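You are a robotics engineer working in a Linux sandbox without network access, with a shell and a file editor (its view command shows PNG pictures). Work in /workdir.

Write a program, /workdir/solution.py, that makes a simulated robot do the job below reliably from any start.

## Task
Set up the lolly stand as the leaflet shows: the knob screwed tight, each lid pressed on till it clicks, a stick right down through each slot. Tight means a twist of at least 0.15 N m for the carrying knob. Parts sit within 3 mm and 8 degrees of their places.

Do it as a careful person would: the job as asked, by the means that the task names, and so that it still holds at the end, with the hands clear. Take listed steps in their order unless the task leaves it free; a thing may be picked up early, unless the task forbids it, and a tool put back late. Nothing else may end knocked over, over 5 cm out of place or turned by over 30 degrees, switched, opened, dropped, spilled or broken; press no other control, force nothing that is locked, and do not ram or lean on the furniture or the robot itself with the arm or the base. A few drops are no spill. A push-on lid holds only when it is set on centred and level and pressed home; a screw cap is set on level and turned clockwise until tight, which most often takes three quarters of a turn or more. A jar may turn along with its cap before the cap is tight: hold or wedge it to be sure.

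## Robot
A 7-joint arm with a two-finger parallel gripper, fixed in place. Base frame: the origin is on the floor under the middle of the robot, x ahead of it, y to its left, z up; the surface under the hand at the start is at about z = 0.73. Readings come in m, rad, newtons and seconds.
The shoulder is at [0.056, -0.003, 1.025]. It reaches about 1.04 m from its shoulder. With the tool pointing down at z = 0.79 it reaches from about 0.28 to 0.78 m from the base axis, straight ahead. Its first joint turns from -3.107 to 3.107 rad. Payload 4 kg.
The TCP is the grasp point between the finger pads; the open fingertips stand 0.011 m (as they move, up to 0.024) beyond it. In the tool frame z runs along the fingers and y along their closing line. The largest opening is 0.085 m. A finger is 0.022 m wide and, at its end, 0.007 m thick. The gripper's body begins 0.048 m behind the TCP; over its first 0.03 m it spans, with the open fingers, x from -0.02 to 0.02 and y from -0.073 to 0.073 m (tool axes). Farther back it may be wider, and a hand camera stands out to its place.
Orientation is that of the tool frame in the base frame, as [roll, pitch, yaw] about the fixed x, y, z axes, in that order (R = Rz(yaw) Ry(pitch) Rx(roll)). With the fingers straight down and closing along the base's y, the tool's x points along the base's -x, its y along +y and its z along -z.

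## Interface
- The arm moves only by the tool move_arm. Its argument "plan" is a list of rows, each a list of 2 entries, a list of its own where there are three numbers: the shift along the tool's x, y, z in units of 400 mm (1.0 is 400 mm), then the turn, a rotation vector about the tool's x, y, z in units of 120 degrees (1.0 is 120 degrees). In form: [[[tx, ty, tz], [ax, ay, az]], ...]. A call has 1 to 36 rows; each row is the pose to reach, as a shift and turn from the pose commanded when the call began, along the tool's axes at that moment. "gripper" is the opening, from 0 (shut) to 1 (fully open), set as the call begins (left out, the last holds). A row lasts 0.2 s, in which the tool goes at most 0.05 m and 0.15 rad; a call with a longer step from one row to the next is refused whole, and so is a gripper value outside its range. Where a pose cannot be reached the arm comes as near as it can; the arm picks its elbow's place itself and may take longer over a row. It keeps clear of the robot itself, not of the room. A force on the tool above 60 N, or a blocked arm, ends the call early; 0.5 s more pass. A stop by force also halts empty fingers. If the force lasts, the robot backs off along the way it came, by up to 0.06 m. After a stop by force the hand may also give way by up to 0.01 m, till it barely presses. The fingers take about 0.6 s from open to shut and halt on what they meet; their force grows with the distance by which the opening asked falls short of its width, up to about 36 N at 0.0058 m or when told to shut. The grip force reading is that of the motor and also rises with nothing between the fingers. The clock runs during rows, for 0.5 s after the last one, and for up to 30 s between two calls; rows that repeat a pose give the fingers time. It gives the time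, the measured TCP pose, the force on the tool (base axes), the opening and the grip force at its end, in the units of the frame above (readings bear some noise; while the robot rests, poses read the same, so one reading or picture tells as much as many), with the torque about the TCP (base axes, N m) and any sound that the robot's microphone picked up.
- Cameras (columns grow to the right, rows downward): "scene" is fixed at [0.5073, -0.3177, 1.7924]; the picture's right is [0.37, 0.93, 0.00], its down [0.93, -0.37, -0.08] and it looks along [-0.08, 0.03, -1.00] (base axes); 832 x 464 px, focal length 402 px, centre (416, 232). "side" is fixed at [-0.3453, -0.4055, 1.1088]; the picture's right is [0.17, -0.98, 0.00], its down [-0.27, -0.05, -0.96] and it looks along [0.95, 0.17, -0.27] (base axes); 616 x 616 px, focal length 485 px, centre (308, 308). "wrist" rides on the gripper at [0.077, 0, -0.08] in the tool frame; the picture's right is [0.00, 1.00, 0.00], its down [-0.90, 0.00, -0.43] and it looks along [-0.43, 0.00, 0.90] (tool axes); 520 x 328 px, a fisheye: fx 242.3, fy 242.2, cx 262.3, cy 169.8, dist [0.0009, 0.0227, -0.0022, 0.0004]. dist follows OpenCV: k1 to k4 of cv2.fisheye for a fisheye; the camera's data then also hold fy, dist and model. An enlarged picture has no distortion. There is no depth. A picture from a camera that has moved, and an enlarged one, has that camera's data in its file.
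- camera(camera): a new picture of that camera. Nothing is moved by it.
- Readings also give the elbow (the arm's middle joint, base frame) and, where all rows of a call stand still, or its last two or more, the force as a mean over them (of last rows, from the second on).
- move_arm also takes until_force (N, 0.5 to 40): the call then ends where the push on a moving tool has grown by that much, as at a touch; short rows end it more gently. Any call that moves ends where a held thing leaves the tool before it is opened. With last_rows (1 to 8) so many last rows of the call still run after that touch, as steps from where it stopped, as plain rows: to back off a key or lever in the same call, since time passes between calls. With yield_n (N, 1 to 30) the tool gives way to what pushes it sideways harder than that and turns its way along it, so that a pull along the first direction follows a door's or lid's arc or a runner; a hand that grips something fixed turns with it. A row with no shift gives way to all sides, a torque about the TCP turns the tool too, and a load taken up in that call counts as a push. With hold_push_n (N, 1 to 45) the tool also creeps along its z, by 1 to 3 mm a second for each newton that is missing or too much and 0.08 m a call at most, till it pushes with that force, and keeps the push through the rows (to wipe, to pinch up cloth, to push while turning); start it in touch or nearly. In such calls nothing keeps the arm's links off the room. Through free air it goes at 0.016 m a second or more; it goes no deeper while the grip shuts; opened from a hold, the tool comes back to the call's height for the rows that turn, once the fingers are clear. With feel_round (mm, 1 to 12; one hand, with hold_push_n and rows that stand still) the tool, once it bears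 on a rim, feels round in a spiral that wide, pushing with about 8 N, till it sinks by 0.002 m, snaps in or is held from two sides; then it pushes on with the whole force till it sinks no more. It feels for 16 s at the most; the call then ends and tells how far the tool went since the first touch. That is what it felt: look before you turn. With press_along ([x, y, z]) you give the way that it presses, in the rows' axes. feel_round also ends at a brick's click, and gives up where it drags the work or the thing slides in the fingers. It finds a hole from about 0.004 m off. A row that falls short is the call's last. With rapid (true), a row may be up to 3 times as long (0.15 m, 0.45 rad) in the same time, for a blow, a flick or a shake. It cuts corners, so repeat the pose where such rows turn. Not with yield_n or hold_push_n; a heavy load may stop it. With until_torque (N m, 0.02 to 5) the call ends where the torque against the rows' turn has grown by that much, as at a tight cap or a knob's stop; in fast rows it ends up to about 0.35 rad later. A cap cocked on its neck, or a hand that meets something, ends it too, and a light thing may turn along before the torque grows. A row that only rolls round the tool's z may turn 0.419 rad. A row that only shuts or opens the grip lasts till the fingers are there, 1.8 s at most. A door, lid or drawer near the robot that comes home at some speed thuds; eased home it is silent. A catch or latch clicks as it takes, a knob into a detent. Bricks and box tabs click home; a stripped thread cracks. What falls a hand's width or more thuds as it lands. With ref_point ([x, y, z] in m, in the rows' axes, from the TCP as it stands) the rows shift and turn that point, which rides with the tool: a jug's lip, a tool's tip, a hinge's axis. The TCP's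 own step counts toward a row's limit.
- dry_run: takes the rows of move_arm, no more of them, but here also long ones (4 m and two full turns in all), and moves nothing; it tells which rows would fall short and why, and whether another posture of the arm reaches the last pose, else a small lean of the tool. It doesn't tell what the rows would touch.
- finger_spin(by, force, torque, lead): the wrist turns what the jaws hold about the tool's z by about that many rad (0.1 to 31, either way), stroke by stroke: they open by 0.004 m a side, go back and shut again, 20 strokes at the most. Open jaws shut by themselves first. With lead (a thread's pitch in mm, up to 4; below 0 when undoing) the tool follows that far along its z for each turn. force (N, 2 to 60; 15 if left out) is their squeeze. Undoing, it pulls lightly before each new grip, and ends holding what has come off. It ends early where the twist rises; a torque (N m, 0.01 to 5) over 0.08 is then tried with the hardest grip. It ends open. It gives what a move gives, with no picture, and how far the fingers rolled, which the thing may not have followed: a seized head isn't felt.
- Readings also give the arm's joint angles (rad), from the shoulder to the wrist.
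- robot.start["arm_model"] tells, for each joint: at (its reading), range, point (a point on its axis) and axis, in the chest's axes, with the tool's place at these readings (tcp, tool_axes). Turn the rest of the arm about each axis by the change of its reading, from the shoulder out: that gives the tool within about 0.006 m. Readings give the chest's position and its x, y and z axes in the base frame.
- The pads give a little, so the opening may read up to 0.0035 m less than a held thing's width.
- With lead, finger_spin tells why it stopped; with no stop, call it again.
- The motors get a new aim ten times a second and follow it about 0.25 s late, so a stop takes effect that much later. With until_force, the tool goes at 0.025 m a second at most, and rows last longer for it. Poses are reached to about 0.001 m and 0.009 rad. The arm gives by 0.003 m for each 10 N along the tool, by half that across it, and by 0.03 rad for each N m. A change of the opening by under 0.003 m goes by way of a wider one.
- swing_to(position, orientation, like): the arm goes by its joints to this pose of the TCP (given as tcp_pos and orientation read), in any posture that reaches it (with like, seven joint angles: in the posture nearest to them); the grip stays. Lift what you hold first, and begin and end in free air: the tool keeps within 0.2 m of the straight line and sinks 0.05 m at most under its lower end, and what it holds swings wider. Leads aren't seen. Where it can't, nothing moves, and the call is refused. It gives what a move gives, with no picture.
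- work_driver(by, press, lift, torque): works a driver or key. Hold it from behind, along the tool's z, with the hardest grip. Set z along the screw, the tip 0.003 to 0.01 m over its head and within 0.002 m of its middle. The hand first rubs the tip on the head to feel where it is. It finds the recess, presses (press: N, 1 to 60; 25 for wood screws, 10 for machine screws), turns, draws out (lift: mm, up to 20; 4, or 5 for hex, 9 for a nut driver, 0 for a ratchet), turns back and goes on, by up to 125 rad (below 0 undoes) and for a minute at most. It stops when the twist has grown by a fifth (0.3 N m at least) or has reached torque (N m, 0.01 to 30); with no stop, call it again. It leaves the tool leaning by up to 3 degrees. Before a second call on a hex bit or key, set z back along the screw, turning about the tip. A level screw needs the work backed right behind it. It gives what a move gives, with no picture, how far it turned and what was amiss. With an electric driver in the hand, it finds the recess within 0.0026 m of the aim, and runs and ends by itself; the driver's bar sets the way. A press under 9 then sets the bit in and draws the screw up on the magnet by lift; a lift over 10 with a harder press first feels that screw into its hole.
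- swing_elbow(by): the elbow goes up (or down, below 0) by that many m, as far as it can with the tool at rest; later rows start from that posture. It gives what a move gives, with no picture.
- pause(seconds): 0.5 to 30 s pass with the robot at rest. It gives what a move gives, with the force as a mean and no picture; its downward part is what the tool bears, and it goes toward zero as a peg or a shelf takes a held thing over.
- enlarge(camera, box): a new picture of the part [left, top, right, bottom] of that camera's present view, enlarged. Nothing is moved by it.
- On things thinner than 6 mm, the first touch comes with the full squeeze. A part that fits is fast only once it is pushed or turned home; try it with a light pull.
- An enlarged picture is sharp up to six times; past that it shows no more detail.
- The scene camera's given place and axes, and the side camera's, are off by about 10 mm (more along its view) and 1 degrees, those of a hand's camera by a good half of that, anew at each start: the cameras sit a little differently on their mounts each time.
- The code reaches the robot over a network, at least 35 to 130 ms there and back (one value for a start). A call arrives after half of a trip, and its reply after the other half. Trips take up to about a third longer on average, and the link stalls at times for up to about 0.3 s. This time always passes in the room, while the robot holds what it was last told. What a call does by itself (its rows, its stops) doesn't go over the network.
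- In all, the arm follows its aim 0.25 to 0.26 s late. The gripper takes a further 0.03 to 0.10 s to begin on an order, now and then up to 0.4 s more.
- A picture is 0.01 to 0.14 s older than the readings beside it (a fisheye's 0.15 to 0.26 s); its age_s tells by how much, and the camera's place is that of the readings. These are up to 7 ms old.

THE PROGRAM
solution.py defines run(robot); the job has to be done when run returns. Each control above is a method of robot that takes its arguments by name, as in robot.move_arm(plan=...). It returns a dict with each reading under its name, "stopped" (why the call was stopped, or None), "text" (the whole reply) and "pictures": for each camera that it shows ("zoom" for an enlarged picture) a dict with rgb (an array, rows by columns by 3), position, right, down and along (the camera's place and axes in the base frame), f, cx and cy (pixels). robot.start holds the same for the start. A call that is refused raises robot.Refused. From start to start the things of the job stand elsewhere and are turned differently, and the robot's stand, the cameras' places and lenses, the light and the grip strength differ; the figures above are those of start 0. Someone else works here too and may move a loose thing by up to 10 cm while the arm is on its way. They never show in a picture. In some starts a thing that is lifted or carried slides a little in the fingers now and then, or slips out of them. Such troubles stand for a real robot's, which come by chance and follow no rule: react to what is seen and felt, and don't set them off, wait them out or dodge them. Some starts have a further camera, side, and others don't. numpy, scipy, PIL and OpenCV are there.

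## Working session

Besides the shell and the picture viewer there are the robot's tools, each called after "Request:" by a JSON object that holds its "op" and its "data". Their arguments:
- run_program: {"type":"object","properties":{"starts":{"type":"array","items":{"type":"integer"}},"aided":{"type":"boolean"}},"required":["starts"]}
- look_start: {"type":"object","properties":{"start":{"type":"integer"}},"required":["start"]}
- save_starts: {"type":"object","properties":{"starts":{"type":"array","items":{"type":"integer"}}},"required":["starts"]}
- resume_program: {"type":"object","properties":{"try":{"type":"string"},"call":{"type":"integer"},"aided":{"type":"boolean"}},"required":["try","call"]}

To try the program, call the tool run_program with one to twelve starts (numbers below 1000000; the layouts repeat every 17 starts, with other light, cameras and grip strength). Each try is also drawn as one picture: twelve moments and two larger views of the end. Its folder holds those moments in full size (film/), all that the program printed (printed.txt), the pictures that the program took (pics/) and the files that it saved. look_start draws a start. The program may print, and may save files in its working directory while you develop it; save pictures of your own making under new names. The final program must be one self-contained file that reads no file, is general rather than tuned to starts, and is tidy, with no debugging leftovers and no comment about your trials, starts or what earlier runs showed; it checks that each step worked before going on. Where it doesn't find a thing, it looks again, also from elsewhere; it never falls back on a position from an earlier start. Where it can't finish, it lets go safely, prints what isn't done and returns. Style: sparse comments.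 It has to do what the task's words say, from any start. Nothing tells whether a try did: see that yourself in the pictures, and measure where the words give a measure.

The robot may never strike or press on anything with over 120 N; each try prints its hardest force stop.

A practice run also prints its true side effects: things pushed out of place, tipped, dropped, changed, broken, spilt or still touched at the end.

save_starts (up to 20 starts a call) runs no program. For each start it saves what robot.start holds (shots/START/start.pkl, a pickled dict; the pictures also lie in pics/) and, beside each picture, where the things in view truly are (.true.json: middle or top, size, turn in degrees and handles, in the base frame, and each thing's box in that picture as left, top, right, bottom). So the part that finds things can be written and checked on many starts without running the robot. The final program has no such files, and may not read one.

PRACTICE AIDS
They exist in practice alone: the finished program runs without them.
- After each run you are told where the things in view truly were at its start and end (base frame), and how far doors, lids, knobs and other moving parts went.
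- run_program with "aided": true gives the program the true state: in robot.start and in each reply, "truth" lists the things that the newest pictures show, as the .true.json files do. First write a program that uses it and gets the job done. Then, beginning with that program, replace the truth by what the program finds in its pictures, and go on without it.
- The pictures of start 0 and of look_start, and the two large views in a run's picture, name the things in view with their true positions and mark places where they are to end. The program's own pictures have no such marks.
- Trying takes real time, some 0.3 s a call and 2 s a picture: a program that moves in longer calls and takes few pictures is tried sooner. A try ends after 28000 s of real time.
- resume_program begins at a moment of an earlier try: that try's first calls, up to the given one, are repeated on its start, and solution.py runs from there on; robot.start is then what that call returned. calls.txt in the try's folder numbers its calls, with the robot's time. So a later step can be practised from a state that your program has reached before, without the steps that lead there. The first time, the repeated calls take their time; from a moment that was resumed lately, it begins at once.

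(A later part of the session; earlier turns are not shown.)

```bash
cd /workdir && cat src/a_geometry.py src/b_vision.py
```

```text
"""Sets up the lolly stand: ring holder, knob, moulds, lids and sticks, in the leaflet's order."""
from collections import namedtuple
from contextlib import suppress
from functools import partial
from itertools import islice, product

import cv2
import numpy as np
from numpy.linalg import inv
from scipy.ndimage import map_coordinates, maximum_filter
from scipy.spatial.distance import cdist
from scipy.spatial.transform import Rotation

UP = np.array([0., 0., 1.])


class Unfinished(Exception):
    """A step that could not be done."""


class Setback(Exception):
    """A mishap that another attempt may mend."""


# ---------------------------------------------------------------- frames

def frame(axes=np.eye(3), origin=(0, 0, 0)):
    pose = np.eye(4)
    pose[:3, :3], pose[:3, 3] = axes, origin
    return pose


def turn(vector):
    return Rotation.from_rotvec(vector).as_matrix()


def rotvec(axes):
    return Rotation.from_matrix(axes).as_rotvec()


def twist(six):
    return frame(turn(six[3:6]), six[:3])


def upright(origin, yaw=0.):
    return frame(turn(yaw * UP), origin)


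def spun(yaw):
    return frame(turn(yaw * UP))


def raised(pose, by):
    return frame(origin=by * UP) @ pose


def apply(pose, points):
    return points @ pose[:3, :3].T + pose[:3, 3]


def norm(vectors):
    return np.linalg.norm(vectors, axis=-1)


def unit(vectors):
    return vectors / np.maximum(norm(vectors), 1e-12)[..., None]


def level(angle):
    return np.stack([np.cos(angle), np.sin(angle), np.zeros_like(angle)], -1)


def lattice(xs, ys):
    return np.stack(np.meshgrid(xs, ys, [0.], indexing='ij'), -1)[:, :, 0]


def bearing(vector):
    return np.arctan2(vector[..., 1], vector[..., 0])


def wrap(angle, period=2 * np.pi):
    return (angle + period / 2) % period - period / 2


def lean(pose):
    return np.arccos(np.clip(pose[2, 2], -1, 1))


def apart(one, other, shift, angle):
    return norm(one[:3, 3] - other[:3, 3]) > shift or norm(rotvec(one[:3, :3].T @ other[:3, :3])) > angle


def attitude(heading, tilt):
    """Tool axes with the camera's side toward `heading` and the fingers leaning that way by `tilt`."""
    return turn(heading * UP) @ turn([0, -tilt, 0]) @ np.diag([1., -1., -1.])


# ---------------------------------------------------------------- the hand

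MOUNT = frame(attitude(np.pi / 2, 0) @ np.diag([1., -1., -1.]), (.0771, 0, -.0804))
MOUNT[:3, :3] = turn([0, -.445, 0]) @ MOUNT[:3, :3]


def fingertip(width):
    """How far the fingertips stand beyond the TCP."""
    return np.sqrt(.0571 ** 2 - (width / 2 - .0042) ** 2) - .0331


def hand_boxes(width):
    """The hand as boxes in the tool frame, each a low and a high corner."""
    gap, tip = width / 2, fingertip(width)
    finger = np.array([[(-.011, gap, tip - .038), (.011, gap + .007, tip)],
                       [(-.008, gap, tip - .04), (.008, gap + .0145, tip - .006)],
                       [(-.018, gap, tip - .06), (.018, gap + .034, tip - .039)],
                       [(-.018, .01, -.095), (.018, .061 + gap / 3, tip - .06)]])
    body = [[(-.02, -.04, -.075), (.02, .04, -.048)],
            [(-.038, -.04, -.16), (.038, .04, -.075)],
            [(-.058, -.016, -.118), (-.034, .016, -.083)],
            [(.066, -.014, -.113), (.104, .014, -.078)],
            [(.03, -.045, -.162), (.08, .045, -.14)],
            [(-.044, -.044, -.35), (.044, .044, -.16)]]
    return np.concatenate([finger, np.sort(finger * [1, -1, 1], axis=1), body])


def hand_points(width):
    """Points along the edges and over the lower faces of the hand's boxes."""
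    points = []
    for low, high in hand_boxes(width):
        pitch = .01 if high[2] > -.1 else .03
        axes = [np.linspace(a, b, int((b - a) / pitch) + 2) for a, b in zip(low, high)]
        grid = np.stack(np.meshgrid(*axes), -1).reshape(-1, 3)
        points.append(grid[(((grid == low) | (grid == high)).sum(1) >= 2) | (grid[:, 2] == high[2])])
    return np.concatenate(points)


# ---------------------------------------------------------------- the parts

# Radius against height; a part's frame lies in the middle of its foot.
PROFILE = {kind: np.array(nodes).T for kind, nodes in {
    'base': [(0, .078), (.004, .078), (.0041, .0127), (.0565, .0127), (.0566, .009), (.075, .009),
             (.079, .004), (.0935, .004)],
    'holder': [(0, .017), (.022, .017)],
    'knob': [(0, .011), (.015, .011), (.0399, .0076), (.04, .0157), (.0535, .0157), (.058, .011)],
    'mould': [(0, .0138), (.026, .016), (.0528, .0181), (.053, .022), (.0552, .022), (.0554, .0184),
              (.074, .0184), (.075, .0175)],
    'lid': [(0, .022), (.0134, .022), (.0135, .009), (.022, .009)],
    'stick': [(z, .004) for z in np.linspace(0, .114, 9)],
    'rack': [(0, .022), (.035, .024)]}.items()}
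RINGS = .062 * level(np.arange(6) * np.pi / 3)
SLOTS = np.array([(0, y, 0) for y in np.arange(-2.5, 3) * .032])
RACK = np.array([.024, .096, .035])
# How a part lies when it has fallen over, with its middle over the origin and its top toward x.
LYING = {'knob': frame(turn([0, 1.454, 0]), (-.029, 0, .0109)),
         'mould': frame(turn([0, 1.42, 0]), (-.037, 0, .0136)),
         'lid': frame(turn([0, np.pi / 2, 0]), (-.011, 0, .022)),
         'stick': frame(turn([0, np.pi / 2, 0]) @ turn(np.pi / 2 * UP), (-.057, 0, .001))}
UPTURNED = {kind: frame(turn([0, np.pi, 0]), PROFILE[kind][0, -1] * UP) for kind in ('lid', 'stick')}

# What an edge shows in: brightness of either sign, or a colour that is stronger inside.
PLAIN, LIGHT, GREEN, PINK, WOOD, PALE_WOOD = range(6)


def circle(radius, z, channel, count=48, centre=0., side=1, bulge=0.):
    """Edge points as rows of place, tangent, outward direction, channel and rounding."""
    out = level((np.arange(count) + .5) * 2 * np.pi / count)
    return np.c_[out * radius + z * UP + centre, np.cross(UP, out), out * side, [(channel, bulge)] * count]


def segment(start, end, out, channel, count):
    share = np.arange(1, count + 1)[:, None] / (count + 1)
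    return np.c_[start + (end - start) * share, [[*unit(end - start), *out, channel, 0]] * count]


def polygon(corners, channel, count, side=1):
    corners = np.array(corners)
    return np.vstack([segment(a, b, side * np.cross(unit(b - a), UP), channel, count)
                      for a, b in zip(corners, np.roll(corners, -1, 0))])


def hexagon(across, z, side=1):
    return polygon(level(np.radians(30 + 60 * np.arange(6))) * across / 3 ** .5 + z * UP, PLAIN, 5, side)


def rectangle(x, y, z, channel, count):
    return polygon([(x, y, z), (-x, y, z), (-x, -y, z), (x, -y, z)], channel, count)


def flanks(r0, z0, r1, z1, eye, channel, count):
    """The two outlines of a cone as the eye sees them."""
    cosine = (r0 + (r1 - r0) / (z1 - z0) * (eye[2] - z0)) / max(norm(eye[:2]), 1e-6)
    if abs(cosine) > .9:
        return np.zeros((0, 11))
    sides = level(bearing(eye) + np.array([1, -1]) * np.arccos(cosine))
    return np.vstack([segment(out * r0 + z0 * UP, out * r1 + z1 * UP, out, channel, count) for out in sides])


def facing_away(edges, eye, margin=0.):
    return edges[(unit(eye - edges[:, :3]) * edges[:, 6:9]).sum(1) < margin]


def edge_model(kind, eye):
    """The edges that a part shows to an eye, both in the part's frame."""
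    if kind == 'base':
        edges = [circle(.0766, .004, LIGHT, 96), circle(.0127, .0565, PLAIN, 36),
                 circle(.003, .0935, PLAIN, 12), flanks(.0127, .008, .0127, .0565, eye, PLAIN, 10)]
    elif kind == 'holder':
        rings = np.vstack([circle(radius, .0037, PLAIN, 30, centre, side)
                           for centre in RINGS for radius, side in ((.026, 1), (.019, -1))])
        edges = [facing_away(rings[norm(rings[:, :2]) > .038], eye, .05),
                 facing_away(np.vstack([circle(.017, .022, PLAIN, 24), hexagon(.017, .022, -1)]), eye, .2)]
    elif kind == 'knob':
        edges = [circle(r, z, PINK, 36) for r, z in ((.011, 0), (.0155, .04), (.0155, .0535), (.011, .058))]
        edges += [flanks(.011, 0, .011, .015, eye, PINK, 6), flanks(.011, .015, .0076, .04, eye, PINK, 8),
                  flanks(.0155, .04, .0155, .0535, eye, PINK, 6)]
    elif kind == 'mould':
        edges = [circle(.0132, .0012, GREEN, bulge=.0009), circle(.0212, .0538, GREEN, bulge=.001),
                 circle(.0175, .0738, GREEN, bulge=.0009), circle(.0169, .074, LIGHT, side=-1, bulge=.0009),
                 flanks(.014, 0, .0183, .053, eye, GREEN, 12), flanks(.0184, .056, .0184, .074, eye, GREEN, 6)]
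    elif kind == 'lid':
        edges = [circle(.022, 0, PINK, 64), circle(.022, .0134, PINK, 64),
                 flanks(.022, 0, .022, .0134, eye, PINK, 4)]
    elif kind == 'stick':
        out = unit(np.cross(UP, eye))
        corner = np.sign(out) * (.005, .001, 0)
        edges = [segment(side * corner + .004 * UP, side * corner + .11 * UP, side * out, WOOD, 24) for side in (1, -1)]
        if abs(eye[1]) > abs(eye[0]):
            edges += [segment(np.array([-.002, 0, z]), np.array([.002, 0, z]), side * UP, WOOD, 4)
                      for z, side in ((0, -1), (.114, 1))]
    else:
        top, foot = rectangle(*RACK, WOOD, 16), rectangle(*RACK[:2], 0, WOOD, 16)
        edges = [facing_away(top, eye), foot[((eye - foot[:, :3]) * foot[:, 6:9]).sum(1) > 0]]
    return np.vstack(edges)


def post_edges(_):
    return np.vstack([hexagon(.016, .075), hexagon(.011, .079)])


def slot_edges(eye):
    foot = rectangle(.009, .0078, .0134, PLAIN, 12)
    slot = np.vstack(np.split(rectangle(.0056, .0015, .018, PLAIN, 12), 4)[::2])
    return np.vstack([rectangle(.009, .0078, .0215, PLAIN, 12), foot[((eye - foot[:, :3]) * foot[:, 6:9]).sum(1) > 0],
                      slot[((eye - slot[:, :3]) * slot[:, 6:9]).sum(1) < .8 * eye[2]]])


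class Thing:
    def __init__(self, kind, pose):
        self.kind, self.pose = kind, pose

    @property
    def origin(self):
        return self.pose[:3, 3]

    @property
    def yaw(self):
        return bearing(self.pose[:3, 0])

    @property
    def fallen(self):
        return lean(self.pose) > 1

    def ball(self):
        """Middle and radius of a ball that holds the thing."""
        heights, radii = PROFILE[self.kind]
        radius = .1 if self.kind in ('holder', 'rack') else np.hypot(radii, heights - heights[-1] / 2).max()
        return apply(self.pose, heights[-1] / 2 * UP), radius

    def contains(self, points):
        local = apply(inv(self.pose), points)
        z, radius = local[..., 2], norm(local[..., :2])
        if self.kind in ('rack', 'stick'):
            half = RACK * [1, 1, .5] if self.kind == 'rack' else np.array([.005, .0015, .057])
            return (abs(local - half[2] * UP) < half - .0003).all(-1)
        inside = radius < np.interp(z, *PROFILE[self.kind], left=0, right=0) - .0003
        if self.kind == 'holder':
            flat = level(wrap(bearing(local), np.pi / 3)) * radius[..., None]
            off = norm(flat - RINGS[0])
            spoke = (abs(flat[..., 1]) < .006) & (radius < .04)
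            inside |= (z > 0) & (z < .0036) & (spoke | (off > .019) & (off < .026))
        return inside

    def blocks(self, points, ways, length):
        """Which rays, from points along unit ways, pass through the thing."""
        middle, radius = self.ball()
        nearest = ((middle - points) * ways).sum(1)
        near = (norm(points + ways * nearest[:, None] - middle) < radius) & (nearest > -radius)
        steps = nearest[near, None] + np.linspace(-radius, radius, 64)
        inside = self.contains(points[near, None] + ways[near, None] * steps[..., None])
        near[near] = (inside & (steps > .001) & (steps < length)).any(1)
        return near

    def discs(self):
        """Level discs that outline the thing, as rows of middle and radius in its own frame."""
        if self.kind == 'rack':
            return np.array([(0, y, z, .027) for _, y, _ in SLOTS for z in (0, RACK[2])])
        discs = [(0, 0, z, r) for z, r in PROFILE[self.kind].T]
        return np.array(discs + [(x, y, .004, .026) for x, y, _ in RINGS if self.kind == 'holder'])

    def outline(self):
        rim = level(np.arange(12) * np.pi / 6)
        return apply(self.pose, np.vstack([disc[:3] + disc[3] * rim for disc in self.discs()]))

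    def columns(self):
        """Upright cylinders that cover the thing, as rows of x, y, top and radius."""
        nodes = self.discs()
        return np.c_[apply(self.pose, nodes[:, :3]) + np.outer(nodes[:, 3] * np.sin(lean(self.pose)), UP), nodes[:, 3]]


# ---------------------------------------------------------------- pictures

class View:
    """A picture and its camera. `error` is the mounting error that all wrist views share."""

    def __init__(self, picture, error, width=.085):
        axes = np.array([picture[key] for key in ('right', 'down', 'along')]).T
        self.given = frame(Rotation.from_matrix(axes).as_matrix(), picture['position'])
        self.tool = self.given @ inv(MOUNT)
        self.error, self.width = error, width
        self.focal = np.array([picture['f'], picture.get('fy', picture['f'])])
        self.centre = np.array([picture['cx'], picture['cy']]) - .5
        self.dist = picture.get('dist')
        self.raw = picture['rgb']  #D
        self.rgb = cv2.GaussianBlur(picture['rgb'].astype(np.float32), (0, 0), .8)
        self.size = np.array(self.rgb.shape[1::-1])
        r, g, b = self.rgb.transpose(2, 0, 1)
        light = (r + g + b) / 3
        self.channels = np.array([light, light, g - (r + b) / 2, r - g, g - b])

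    @property
    def pose(self):
        return self.given @ twist(self.error)

    @property
    def eye(self):
        return self.pose[:3, 3]

    def project(self, points):
        local = apply(inv(self.pose), points)
        if self.dist is None:
            return self.centre + self.focal * local[..., :2] / np.maximum(local[..., 2:], 1e-4)
        angle = np.arctan2(norm(local[..., :2]), local[..., 2])
        angle = angle * np.polyval([*self.dist[::-1], 1], np.minimum(angle, 1.3) ** 2)
        return self.centre + self.focal * unit(local[..., :2]) * angle[..., None]

    def covers(self, pixels):
        inside = ((pixels > 3) & (pixels < self.size - 4)).all(-1)
        return inside if self.dist is None else inside & (norm(pixels - self.centre) < 1.08 * self.focal[0])

    def behind_hand(self, points, margin=.0005):
        start, end = apply(inv(self.tool), self.eye), apply(inv(self.tool), points)
        boxes = hand_boxes(self.width)[:9] + np.array([-margin, margin])[:, None]
        shares = (boxes[None] - start) / (end - start + 1e-9)[:, None, None]
        enter, leave = shares.min(2).max(-1), shares.max(2).min(-1)
        return ((enter < leave) & (enter > 0) & (enter < 1)).any(1)

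    def colour(self, channel):
        """Where the picture has a part's colour, whatever the light and the camera's cast."""
        logs = np.log(self.rgb + 8)
        tints = (logs - logs.mean(2, keepdims=True)).reshape(-1, 3)
        bright = self.channels[LIGHT].ravel() > np.median(self.channels[LIGHT])
        r, g, b = (logs - np.median(tints[bright], 0)).transpose(2, 0, 1)
        mask = {GREEN: (g - r > .1) & (g - b > .3), PINK: (r - g > .25) & (b - g > -.06),
                WOOD: (r - g > .1) & (g - b > .17) & (r - b > .4), PALE_WOOD: (r > g) & (g - b > .13)}[channel]
        return mask.astype(np.float32)

    def sample(self, image, points):
        """An image's values at a grid of points; NaN where the view does not show them."""
        shown = np.ones(image.shape, np.uint8)
        for low, high in hand_boxes(self.width)[:9] if self.dist is not None else []:
            corners = self.project(apply(self.tool, np.array(list(product(*zip(low - .002, high + .002))))))
            cv2.fillConvexPoly(shown, cv2.convexHull(corners.astype(np.int32)), 0)
        pixels = self.project(points).astype(np.float32)
        values = cv2.remap(np.where(shown, image, np.nan).astype(np.float32), pixels, None, cv2.INTER_LINEAR)
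        return np.where(self.covers(pixels), values, np.nan)


class Edges:
    """The strength of a picture's edges across a thing's visible model edges, within a span."""

    def __init__(self, view, thing, others, span, model=None):
        eye = view.eye
        rows = (model or partial(edge_model, thing.kind))(apply(inv(thing.pose), eye))
        points = apply(thing.pose, rows[:, :3])
        ways, out = unit(eye - points), rows[:, 6:9] @ thing.pose[:3, :3].T
        across = unit(np.cross(rows[:, 3:6] @ thing.pose[:3, :3].T, ways))
        across *= np.sign((across * out).sum(1))[:, None]
        points = points + across * rows[:, 10:]
        channel, beside = rows[:, 9].astype(int), points + across * .0006
        hidden = ~view.covers(view.project(points)) | view.behind_hand(beside)
        if model is None:
            behind = thing.blocks(beside, -ways, 1.) & (channel >= GREEN)
            hidden |= behind | thing.blocks(beside + ways * .002, ways, 1.) & (channel != LIGHT)
        for other in others:
            if other is not thing:
                hidden |= other.blocks(beside, ways, 1.)
        self.points, self.across, channel = points[~hidden], across[~hidden], channel[~hidden]
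        self.step = norm(thing.ball()[0] - eye) / view.focal[0]
        self.half = max(int(span / self.step), 3)
        offsets = np.arange(-self.half - 1, self.half + 2) * self.step
        u, v = np.moveaxis(view.project(self.points[:, None] + self.across[:, None] * offsets[:, None]), -1, 0)
        values, light = (map_coordinates(view.channels, [u * 0 + which, v, u], order=1, mode='nearest')
                         for which in (channel[:, None], LIGHT))
        drop = (values[:, :-2] - values[:, 2:]) / (light.mean(1, keepdims=True) + 20)
        self.strength = np.where(channel[:, None] == PLAIN, abs(drop), drop)

    def support(self, shifts):
        """How well the edges would fit, for each shift of the thing."""
        index = np.rint(shifts @ self.across.T / self.step).astype(int) + self.half
        padded = np.pad(np.tanh(np.maximum(self.strength, 0) / .08), ((0, 0), (1, 1)))
        return padded[np.arange(len(padded)), np.clip(index + 1, 0, 2 * self.half + 2)].sum(1)

    def offsets(self):
        """For each point the distance to the picture's edge, and whether there is one."""
        nearness = np.exp(-.5 * np.linspace(-1, 1, 2 * self.half + 1) ** 2)
        index = np.clip((self.strength * nearness).argmax(1), 1, 2 * self.half - 1)
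        before, peak, after = (self.strength[np.arange(len(index)), index + k] for k in (-1, 0, 1))
        fraction = np.clip((after - before) / np.maximum(2 * (2 * peak - before - after), 1e-6), -1, 1)
        return (index - self.half + fraction) * self.step, (peak > .025) & (peak >= before) & (peak >= after)

    def equations(self, about):
        """Weighted rows that tie a small twist of the thing, in the frame `about`, to its edges."""
        offsets, found = self.offsets()
        noise = max(self.step, .0004)
        weight = found / noise / np.sqrt(1 + (offsets / noise) ** 2)
        points, across = apply(inv(about), self.points), self.across @ about[:3, :3]
        return np.c_[across, np.cross(points, across)] * weight[:, None], offsets * weight

    def agreeing(self):
        offsets, found = self.offsets()
        return found & (abs(offsets) < max(self.step, .0006))


STANDING = np.array([.02, .02, 1e-5, 1e-5, 1e-5, .1])


def solve(rows, wanted):
    return np.linalg.lstsq(np.vstack(rows), np.concatenate(wanted), rcond=None)[0]


def fit(views, group, others, search=.004, slack=STANDING, about=None, model=None):
    """Moves a rigid group of things onto its edges in the views. Returns the share that agrees.

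    `slack` is how far each part of the twist may be expected to go, in the frame `about`."""
    about = frame(origin=group[0].ball()[0]) if about is None else about
    starts = [thing.pose for thing in group]

    def edges_at(six, span):
        for thing, start in zip(group, starts):
            thing.pose = about @ twist(six) @ inv(about) @ start
        return [Edges(view, thing, others, span, model) for view in views for thing in group]

    six = np.zeros(6)
    edges = edges_at(six, search * 1.5)
    steps = np.arange(-search, search, max(min(e.step for e in edges), search / 25))
    shifts = np.zeros((len(steps) ** 2, 3))
    shifts[:, np.argsort(slack[:3])[1:]] = list(product(steps, steps))
    six[:3] = shifts[sum(e.support(shifts @ about[:3, :3].T) for e in edges).argmax()]
    for span in np.minimum((.003, .002, .0015, .0012, .001), search):
        rows, wanted = zip(*(e.equations(about @ twist(six)) for e in edges_at(six, span)))
        six += solve([*rows, np.diag(1 / slack)], [*wanted, -six / slack])
    agreeing = np.concatenate([e.agreeing() for e in edges_at(six, .0015)])
    return agreeing.sum() / max(len(agreeing), 25)


def fit_turned(view, group, others):
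    """Fits a standing group that may have been turned about its first thing. Returns whether it fits."""
    axis, starts = upright(group[0].origin), [thing.pose for thing in group]
    trials = [(.35, starts)]
    for yaw in sorted(np.linspace(-.49, .49, 15), key=abs):
        for thing, start in zip(group, starts):
            thing.pose = axis @ spun(yaw) @ inv(axis) @ start
        share = [fit([view], group, others, search) for search in (.008, .003)][-1]
        trials.append((share, [thing.pose for thing in group]))
        if share > .65:
            break
    poses = max(trials, key=lambda trial: trial[0])[1]
    log('stand shares', np.round([trial[0] for trial in trials], 2))  #D
    for thing, pose in zip(group, poses):
        thing.pose = pose
    return poses is not starts


def fit_yaw(view, thing, model, span):
    """Turns a thing about its own axis, within a span, to where the edges of `model` fit best."""
    def support(pose):
        steps = np.linspace(-.0008, .0008, 7)
        edges = Edges(view, Thing(thing.kind, pose), [], .0015, model)
        return edges.support(lattice(steps, steps).reshape(-1, 3) @ pose[:3, :3].T).max() / max(len(edges.points), 1)

    poses = [thing.pose @ spun(yaw) for yaw in np.arange(-span / 2, span / 2, .04)]
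    copy = Thing(thing.kind, max(poses, key=support))
    fit([view], [copy], [], .001, STANDING, copy.pose, model)
    thing.pose = frame(copy.pose[:3, :3], thing.origin)


class Ground:
    """A square of the table, as a grid onto which views are laid flat."""

    def __init__(self, centre, z, half=.55, cell=.0025):
        steps = np.arange(-half, half, cell)
        self.cell = cell
        self.points = lattice(steps, steps) + [*centre[:2], z]

    def lay(self, view, image, height=0.):
        return view.sample(image, self.points + height * UP)

    def slopes(self, view, height=0.):
        """The view's brightness gradient on the grid, squashed to a length under one."""
        light = self.lay(view, np.log(view.channels[LIGHT] + 8), height)
        slope = np.stack(np.gradient(light), -1)
        return slope / (norm(slope) + .04)[..., None]

    def disc(self, radius):
        size = int(radius / self.cell + 1)
        return (np.hypot(*np.mgrid[-size:size + 1, -size:size + 1]) * self.cell <= radius).astype(np.float32)

    def match(self, image, shape, yaws):
        """The pose at which `shape`, a test on level points, correlates best with the image."""
        size = int(.11 / self.cell)
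        steps = np.arange(-size, size + 1) * self.cell
        # A faint chequer keeps the correlation defined where the image is blank.
        image = (np.nan_to_num(image) + .01 * (np.indices(image.shape).sum(0) % 2)).astype(np.float32)
        offsets, best = lattice(steps, steps), (-1, None)
        for yaw in yaws:
            pattern = cv2.GaussianBlur(shape(offsets @ turn(yaw * UP)).astype(np.float32), (0, 0), .8)
            scores = cv2.matchTemplate(image, pattern, cv2.TM_CCOEFF_NORMED)
            i, j = np.unravel_index(scores.argmax(), scores.shape)
            if scores[i, j] > best[0]:
                best = (scores[i, j], upright(self.points[i + size, j + size], yaw))
        return best

    def line(self, slopes, length, angles):
        """The straight edge of that length that brightens most toward one of the angles."""
        grid, best = lattice(np.arange(.1, .55, self.cell), np.arange(-.55, .55, .005)), (-1, None)
        for angle in angles:
            points = apply(upright(self.points.mean((0, 1)), angle), grid)
            cells = ((points - self.points[0, 0]) / self.cell)[..., 1::-1].astype(np.float32)
            local = cv2.remap((slopes @ turn(angle * UP)[:2, :2]).astype(np.float32), cells, None, cv2.INTER_LINEAR)
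            across = local[..., 0] - abs(local[..., 1])
            scores = cv2.blur(across, (int(length / .005), 1), borderType=cv2.BORDER_CONSTANT)
            if scores.max() > best[0]:
                best = (scores.max(), upright(points.reshape(-1, 3)[scores.argmax()], angle))
        return best

    def peaks(self, scores, least):
        tops = (scores == maximum_filter(scores, 9)) & (scores > least)
        return self.points[tops][np.argsort(-scores[tops])]


def mean_of(layers, doubt=0.):
    """The mean over the layers that have a value; `doubt` counts against thin evidence."""
    return np.nansum(layers, 0) / np.maximum(np.isfinite(layers).sum(0) + doubt, 1e-6)
```

```bash
cd /workdir && cat src/c_scene.py src/d_arm.py
```

```text
# ---------------------------------------------------------------- the scene

COLOUR = {'lid': PINK, 'knob': PINK, 'mould': GREEN, 'stick': WOOD, 'rack': WOOD}
# Height and radius of level cuts that lie inside a standing part.
CUTS = {'lid': [(.007, .021)],
        'knob': [(.007, .01), (.025, .008), (.047, .015)],
        'mould': [(.005, .013), (.035, .016), (.07, .018)]}
# Points on the leaning leaflet, from the middle of its foot.
LEAFLET = np.array([(x, y, 1.1 * x) for x in np.arange(.01, .21, .02) for y in np.arange(-.22, .23, .02)])


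class Scene:
    """What is known of the table: its height, the things on it and what the hand must keep off."""

    def __init__(self):
        self.error = np.zeros(6)
        self.table = .73
        self.things = []
        self.clutter = np.zeros((0, 4))
        self.walls = []
        self.leaflets = []

    def columns(self, *without):
        leaflets = [np.c_[apply(pose, LEAFLET), np.full(len(LEAFLET), .014)] for pose in self.leaflets]
        return np.vstack([self.clutter, *leaflets, *(thing.columns() for thing in self.things if thing not in without)])

    def wall_gap(self, points):
        return min([.015 - apply(inv(wall), points)[..., 0].max() for wall in self.walls], default=1.)

    def rough_middles(self, picture):
        """Where the green and the pink parts gather, from the room's camera."""
        view = View(picture, np.zeros(6))
        ground = Ground(np.zeros(2), self.table, 1.1, .005)
        middles = []
        for channel in (GREEN, PINK):
            points = ground.points[ground.lay(view, view.colour(channel), .03) > .5]
            points = points[norm(points[:, :2]) < 1.]
            middles.append(np.median(points, 0) if len(points) > 20 else None)
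        return middles

    def find_holder(self, view, centre, height=0.):
        ground = Ground(centre, self.table + height)
        light = ground.lay(view, np.log(view.channels[LIGHT] + 8), .003)
        blurred, shown = (cv2.GaussianBlur(layer.astype(np.float32), (0, 0), 5)
                          for layer in (np.nan_to_num(light), np.isfinite(light)))
        relief = np.clip(light - blurred / (shown + 1e-6), -.15, .15)
        shape = Thing('holder', upright(-.002 * UP))
        score, pose = ground.match(relief, shape.contains, np.radians(np.arange(0, 60, 5)))
        log('holder score', score)  #D
        return Thing('holder', pose) if score > .3 else None

    def sight_holder(self, view, centre):
        """The holder as a view shows it before calibration, when it may seem too near or too far."""
        for height in (0, .015, -.015, .03, -.03):
            if holder := self.find_holder(view, centre, height):
                shares = [fit([view], [holder], [], .005, np.array([.02, .02, .02, .02, .02, .1])) for _ in range(2)]
                if shares[-1] > .75:
                    return holder
        return None

    def wood(self, views, centre, half=.6):
        ground = Ground(centre, self.table, half, .004)
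        return ground, mean_of([ground.lay(view, view.colour(WOOD), RACK[2] - .005) for view in views], .3)

    def sight(self, kind, views, centre, half):
        """How well the rack or the stand's base shows at its likeliest pose, and that pose."""
        if kind == 'rack':
            ground, wood = self.wood(views, centre, half)
            return ground.match(wood, lambda points: (abs(points) < RACK).all(-1), np.radians(np.arange(0, 180, 4)))
        ground = Ground(centre, self.table, half)
        rims = mean_of([norm(ground.slopes(view, .003)) for view in views], .5)
        return ground.match(rims, lambda points: abs(norm(points) - .078) < .002, [0.])

    def find_fixture(self, kind, views, centre):
        least_score, search, least_share = {'base': (.3, .004, .25), 'rack': (.5, .008, .2)}[kind]
        score, pose = self.sight(kind, views, centre, .6)
        thing = Thing(kind, pose)
        share = fit(views, [thing], self.things, search)
        log(kind, 'score', score, share)  #D
        return [thing] if score > least_score and share > least_share else []

    def find_clutter(self, views, centre, rack):
        """Other wooden things on the table, which may be tall."""
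        ground, wood = self.wood(views, centre)
        solid = ground.points[::2, ::2][cv2.erode(wood, np.ones((3, 3)))[::2, ::2] > .7]
        solid = solid[(abs(apply(inv(rack.pose), solid)) > RACK + .02).any(1)]
        self.clutter = np.c_[solid + .1 * UP, np.full(len(solid), .006)]

    def find_bounds(self, views, centre, outward):
        """The leaflet that leans behind the parts, and the table's sides, where walls may rise."""
        ground = Ground(centre, self.table)
        slopes = mean_of([ground.slopes(view) for view in views], .5)
        score, leaflet = ground.line(slopes, .41, outward + np.radians(np.arange(-65, 65, .5)))
        log('leaflet', score, leaflet[:3, 3], bearing(leaflet[:3, 0]))  #D
        if score > .3:
            self.leaflets, outward = [leaflet], bearing(leaflet[:3, 0])
        sides = [ground.line(-slopes, .5, outward + np.radians(side + np.arange(-25, 25, .5))) for side in (90, -90)]
        log('walls', [(round(s, 2), p[:2, 3], bearing(p[:3, 0])) for s, p in sides])  #D
        self.walls = [pose for score, pose in sides if score > .3]

    def unexplained(self, view, kind):
        """Where a view has the colour of that kind of part; NaN where a known thing accounts for it."""
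        mask = view.colour(PALE_WOOD if kind == 'stick' else COLOUR[kind])
        for thing in self.things:
            pixels = view.project(thing.outline())
            if COLOUR.get(thing.kind) == COLOUR[kind] and view.covers(pixels).any():
                cv2.fillConvexPoly(mask, cv2.convexHull(pixels.astype(np.int32)), np.nan)
        return mask

    def off_leaflet(self, ground, scores):
        """The scores without those that the leaflet's drawings cast on the ground behind it."""
        for pose in self.leaflets:
            x, y, _ = np.moveaxis(apply(inv(pose), ground.points), -1, 0)
            scores = np.where((x > 0) & (abs(y) < .21 + x / 3), 0, scores)
        return scores

    def best_fit(self, kind, poses, views, searches):
        """Of several guesses at a part's pose the one that fits best, with the share of its edges that agree."""
        parts = [Thing(kind, pose) for pose in poses]
        shares = [[fit(views, [part], self.things, search) for search in searches][-1] for part in parts]
        log('  ', kind, parts[np.argmax(shares)].ball()[0], np.round(shares, 2))  #D
        return max(shares), parts[np.argmax(shares)]

    def find_standing(self, kind, views, centre, half=.55):
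        """The parts of a kind that stand on end, best first, and are not among the known things."""
        ground, layers = Ground(centre, self.table, half), []
        for view in views:
            mask, filled = self.unexplained(view, kind), []
            for z, radius in CUTS[kind]:
                flat, disc = ground.lay(view, mask, z), ground.disc(radius)
                share, shown = (cv2.filter2D(layer.astype(np.float32), -1, disc / disc.sum())
                                for layer in (np.nan_to_num(flat), np.isfinite(flat)))
                filled.append(np.where(shown > .9, share, np.nan))
            layers.append(np.mean(filled, 0))
        found, ends = [], [np.eye(4), UPTURNED[kind]] if kind in UPTURNED else [np.eye(4)]
        for place in ground.peaks(self.off_leaflet(ground, mean_of(layers, .1)), .65)[:25]:
            if all(norm(thing.origin[:2] - place[:2]) > .025 for thing in self.things + [part for _, part in found]):
                share, part = self.best_fit(kind, [upright(place) @ end for end in ends], views, [.006])
                if share > .45:
                    found.append((share, part))
        return [part for _, part in sorted(found, key=lambda pair: -pair[0])]

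    def find_fallen(self, kind, views, centre, half):
        """A part of that kind that lies on its side, if there is one."""
        ground, shape = Ground(centre, self.table, half), Thing(kind, LYING[kind])
        height = shape.ball()[0][2]
        layers = [ground.lay(view, self.unexplained(view, kind), height) for view in views]
        image, cut = self.off_leaflet(ground, mean_of(layers, .3)), Thing(kind, raised(shape.pose, -height))
        for _ in range(3):
            score, pose = ground.match(image ** 2, cut.contains, np.radians(np.arange(0, 180, 6)))
            log('fallen', kind, score)  #D
            if score < .45:
                break
            poses = [pose @ spun(yaw) @ shape.pose for yaw in (0, np.pi)]
            share, part = self.best_fit(kind, poses, views, [.01, .005])
            if share > .3:
                return [part]
            image[norm(ground.points - pose[:3, 3]) < .04] = 0
        return []

    def calibrate(self, views, things):
        """Fits the camera's mounting error, the table's height and the standing things together."""
        for span in (.003, .003, .002, .0015, .001, .001):
            blocks, wanted = [], []
            for view, (k, thing) in product(views, enumerate(things)):
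                edges = Edges(view, thing, self.things, span)
                if edges.agreeing().sum() < .3 * len(edges.points):
                    continue
                own, offsets = edges.equations(thing.pose)
                block = np.zeros((len(own), 7 + 3 * len(things)))
                block[:, :6], block[:, 6] = -edges.equations(view.pose)[0], own[:, 2]
                block[:, 7 + 3 * k:10 + 3 * k] = own[:, [0, 1, 5]]
                blocks.append(block)
                wanted.append(offsets)
            damping = np.diag(np.full(7 + 3 * len(things), 30.))
            change = solve([*blocks, damping], [*wanted, np.zeros(len(damping))])
            self.shift_calibration(change[:7])
            for thing, (x, y, yaw) in zip(things, change[7:].reshape(-1, 3)):
                thing.pose = thing.pose @ upright((x, y, 0), yaw)
        log('calibrated', self.error, self.table, np.median(abs(np.concatenate(wanted))))  #D

    def shift_calibration(self, change):
        error = twist(self.error) @ twist(change[:6])
        self.error[:] = *error[:3, 3], *rotvec(error[:3, :3])
        self.table += change[6]
        for thing in self.things:
            thing.pose = raised(thing.pose, change[6])

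    def calibrate_roughly(self, views, centre):
        """A first calibration, from where the holder seems to lie in each view. Returns the holder."""
        seen = []
        for view in views:
            if holder := self.sight_holder(view, centre):
                edges = Edges(view, holder, [], .002)
                offsets, good = edges.offsets()[0], edges.agreeing()
                seen.append((view, holder, edges.points[good], edges.across[good], offsets[good]))
        if len(seen) < 4:
            return None
        holder = Thing('holder', upright([*seen[0][1].origin[:2], self.table], seen[0][1].yaw))
        sights = []
        for view, own, points, across, offsets in seen:
            relabel = spun(own.yaw - holder.yaw - wrap(own.yaw - holder.yaw, np.pi / 3))
            sights.append((view, apply(relabel @ inv(own.pose), points), across @ view.pose[:3, :3],
                           apply(inv(view.pose), points + across * offsets[:, None])))
        for _ in range(5):
            rows, wanted = [np.diag(np.repeat([.03, 0], [7, 3]))], [np.zeros(10)]
            for view, model, across, found in sights:
                points = apply(inv(view.pose) @ holder.pose, model)
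                normal = across @ (inv(view.pose) @ holder.pose)[:3, :3]
                turning = np.cross(model, normal)[:, 2]
                rows.append(np.c_[-across, -np.cross(points, across), normal[:, [2, 0, 1]], turning])
                wanted.append(((found - points) * across).sum(1))
            change = solve(rows, wanted)
            self.shift_calibration(change[:7])
            holder.pose = holder.pose @ upright((*change[7:9], change[6]), change[9])
        log('rough', len(seen), self.error, self.table, np.median(abs(np.concatenate(wanted))))  #D
        return holder


# ---------------------------------------------------------------- the arm

UPPER_ARM, FOREARM, WRIST_TO_TCP = .4208, .3143, .3096
REACH, MOST_BEND = .712, 1.95


class Arm:
    """Moves the tool through poses in the base frame and keeps track of where it is."""

    def __init__(self, robot):
        self.robot, self.reply = robot, robot.start
        self.shoulder = np.add(robot.start['chest position'], [*robot.start['arm_model']['point'][0][:2], 0])
        self.lens = robot.start['pictures']['wrist']
        self.pose, self.failed, self.clicked = self.measured(), [], False

    @property
    def width(self):
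        return self.reply['width']

    def measured(self):
        return frame(Rotation.from_euler('xyz', self.reply['orientation']).as_matrix(), self.reply['tcp_pos'])

    def wrist(self, pose):
        """The wrist's centre, seen from the shoulder."""
        return pose[:3, 3] - WRIST_TO_TCP * pose[:3, 2] - self.shoulder

    def elbow(self, pose):
        """The elbow at its highest, seen from the shoulder."""
        way, length = unit(self.wrist(pose)), norm(self.wrist(pose))
        along = (UPPER_ARM ** 2 - FOREARM ** 2 + length ** 2) / (2 * length)
        return way * along + unit(UP - way * way[2]) * np.sqrt(max(UPPER_ARM ** 2 - along ** 2, 0))

    def bend(self, pose):
        return np.arccos(np.clip(unit(self.wrist(pose) - self.elbow(pose)) @ pose[:3, 2], -1, 1))

    def winding(self, pose, near=0.):
        """How far the hand is wound from facing away from the shoulder."""
        return near + wrap(bearing(pose[:3, 1]) + np.pi / 2 - bearing(self.wrist(pose)) - near)

    def strain(self, pose):
        """A cost for coming near the arm's limits, or near a pose that has failed; infinite beyond the limits."""
        wrist, bend, winding = self.wrist(pose), self.bend(pose), abs(self.winding(pose))
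        if not .26 < norm(wrist) < REACH or norm(wrist[:2]) < .15 or bend > MOST_BEND or winding > 2.6:
            return np.inf
        failures = sum(not apart(pose, other, .08, .3) for other in self.failed)
        return .05 * winding ** 2 + 10 * max(norm(wrist) - .68, 0) + max(.3 - bend, 0) + 2 * failures

    def within_reach(self, pose):
        wrist = self.wrist(pose)
        excess = norm(wrist[:2]) - np.sqrt(REACH ** 2 - wrist[2] ** 2)
        return frame(origin=-max(excess, 0) * level(bearing(wrist))) @ pose

    def path(self, goals, step=.04):
        """Poses from here through the goals, in steps that a row can take."""
        joints = self.reply['joint angles']
        poses, wound = [self.pose], self.winding(self.pose, joints[6] + joints[4] * np.cos(joints[5]))
        for goal in goals:
            start, ends = poses[-1], (poses[-1], goal)
            first, last = (bearing(self.wrist(end)) + by for end, by in zip(ends, (wound, self.winding(goal))))
            leaning = [turn(-by * UP) @ end[:3, :3] for end, by in zip(ends, (first, last))]
            tip, shift = rotvec(leaning[0].T @ leaning[1]), goal[:3, 3] - start[:3, 3]
            least = int(max(norm(shift) / step, np.hypot(last - first, norm(tip)) / .13)) + 1
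            for count in range(least, 4 * least + 9):
                leg = []
                for share in np.arange(1, count + 1) / count:
                    axes = turn((first + (last - first) * share) * UP) @ leaning[0] @ turn(tip * share)
                    leg.append(self.within_reach(frame(axes, start[:3, 3] + shift * share)))
                if norm(np.diff([pose[:3, 3] for pose in [start, *leg]], axis=0)).max() < .048:
                    break
            if count > 1 or norm(shift) > .0001 or norm(tip) + abs(last - first) > .001:
                poses += leg + leg[-1:]
            wound = self.winding(goal)
        return poses[1:]

    def run(self, poses, slack=.012, **options):
        """Follows the poses, a row each. Returns whether a touch that was asked for ended the move."""
        for first in range(0, len(poses), 36):
            steps = [inv(self.pose) @ pose for pose in poses[first:first + 36]]
            plan = [[(step[:3, 3] / .4).tolist(), (rotvec(step[:3, :3]) / np.radians(120)).tolist()] for step in steps]
            self.reply = self.robot.move_arm(plan=plan, **options)
            self.pose = self.pose @ steps[-1]
            trace(self, len(steps), options)  #D
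            self.clicked |= 'snap' in str(self.reply.get('heard'))
            stopped = self.reply['stopped']
            if stopped or norm(self.pose[:3, 3] - self.reply['tcp_pos']) > slack:
                self.pose = self.measured()
                if not stopped or 'asked' not in stopped:
                    self.failed.append(poses[-1])
                    raise Setback(stopped or 'the arm fell short')
                return True
        return False

    def move(self, *goals, step=.04, **options):
        poses = self.path(goals, step) or [self.pose]
        return self.run(poses + poses[-1:], **options)

    def feel(self, goal, force, step=.004):
        """Goes slowly toward the goal till it meets that force. Returns whether it did."""
        return self.run(self.path([goal], step) or [self.pose], until_force=force)

    def press(self, goal, force):
        """Pushes toward the goal with that force at most, and eases off again."""
        if not self.run(self.path([goal], .002), np.inf, until_force=force):
            self.move(self.measured())

    def settle(self, goal):
        """Corrects what the arm has missed the goal by."""
        for _ in range(3):
            self.pose = self.measured()
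            if not apart(self.pose, goal, .0005, .008):
                break
            self.move(goal)

    def grip(self, opening):
        self.run([self.pose] * 4, gripper=opening / .085)

    def raise_elbow(self):
        drift = np.array(self.reply['elbow']) - self.shoulder - self.elbow(self.pose)
        if norm(drift) > .1:
            self.reply = self.robot.swing_elbow(by=float(abs(drift[2]) + .02))
            trace(self, 'elbow', drift)  #D

    def astray(self):
        """Whether the shoulder or the wrist is turning over, so that its joints soon run out."""
        joints = self.reply['joint angles']
        return max(abs(joints[0] - bearing(self.wrist(self.pose))), abs(joints[4])) > 1.3

    def swing(self, pose):
        """Goes by the joints to a pose in free air, arriving with the elbow up."""
        like = [float(bearing(self.wrist(pose))), .3, 0, 1.5, 0, 1.3, float(self.winding(pose))]
        orientation = Rotation.from_matrix(pose[:3, :3]).as_euler('xyz').tolist()
        with suppress(self.robot.Refused):
            self.reply = self.robot.swing_to(position=pose[:3, 3].tolist(), orientation=orientation, like=like)
            self.pose = self.measured()
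        trace(self, 'swing', like)  #D

    def look(self, error, *balls):
        """A view from the hand: enlarged round the balls if there are any."""
        if balls:
            middles, radii = map(np.array, zip(*balls))
            local, lens = apply(inv(self.pose @ MOUNT @ twist(error)), middles), self.lens
            pixels = unit(local[:, :2]) * np.arctan2(norm(local[:, :2]), local[:, 2])[:, None] * lens['f']
            spans = (np.arctan(radii / norm(local)) * lens['f'])[:, None] + 12
            low, high = (pixels - spans).min(0), (pixels + spans).max(0)
            size = np.array(lens['rgb'].shape[1::-1])
            half = int(np.clip((high - low).max() / 2, 44, size.min() / 2 - 2))
            u, v = np.clip((low + high) / 2 + (lens['cx'], lens['cy']), half + 1, size - half - 1).astype(int).tolist()
            box = [u - half, v - half, u + half, v + half]
            picture = self.robot.enlarge(camera='wrist', box=box)['pictures']['zoom']
        else:
            picture = self.robot.camera(camera='wrist')['pictures']['wrist']
        view = View(picture, error, self.width)
        self.pose = view.tool
        return view
```

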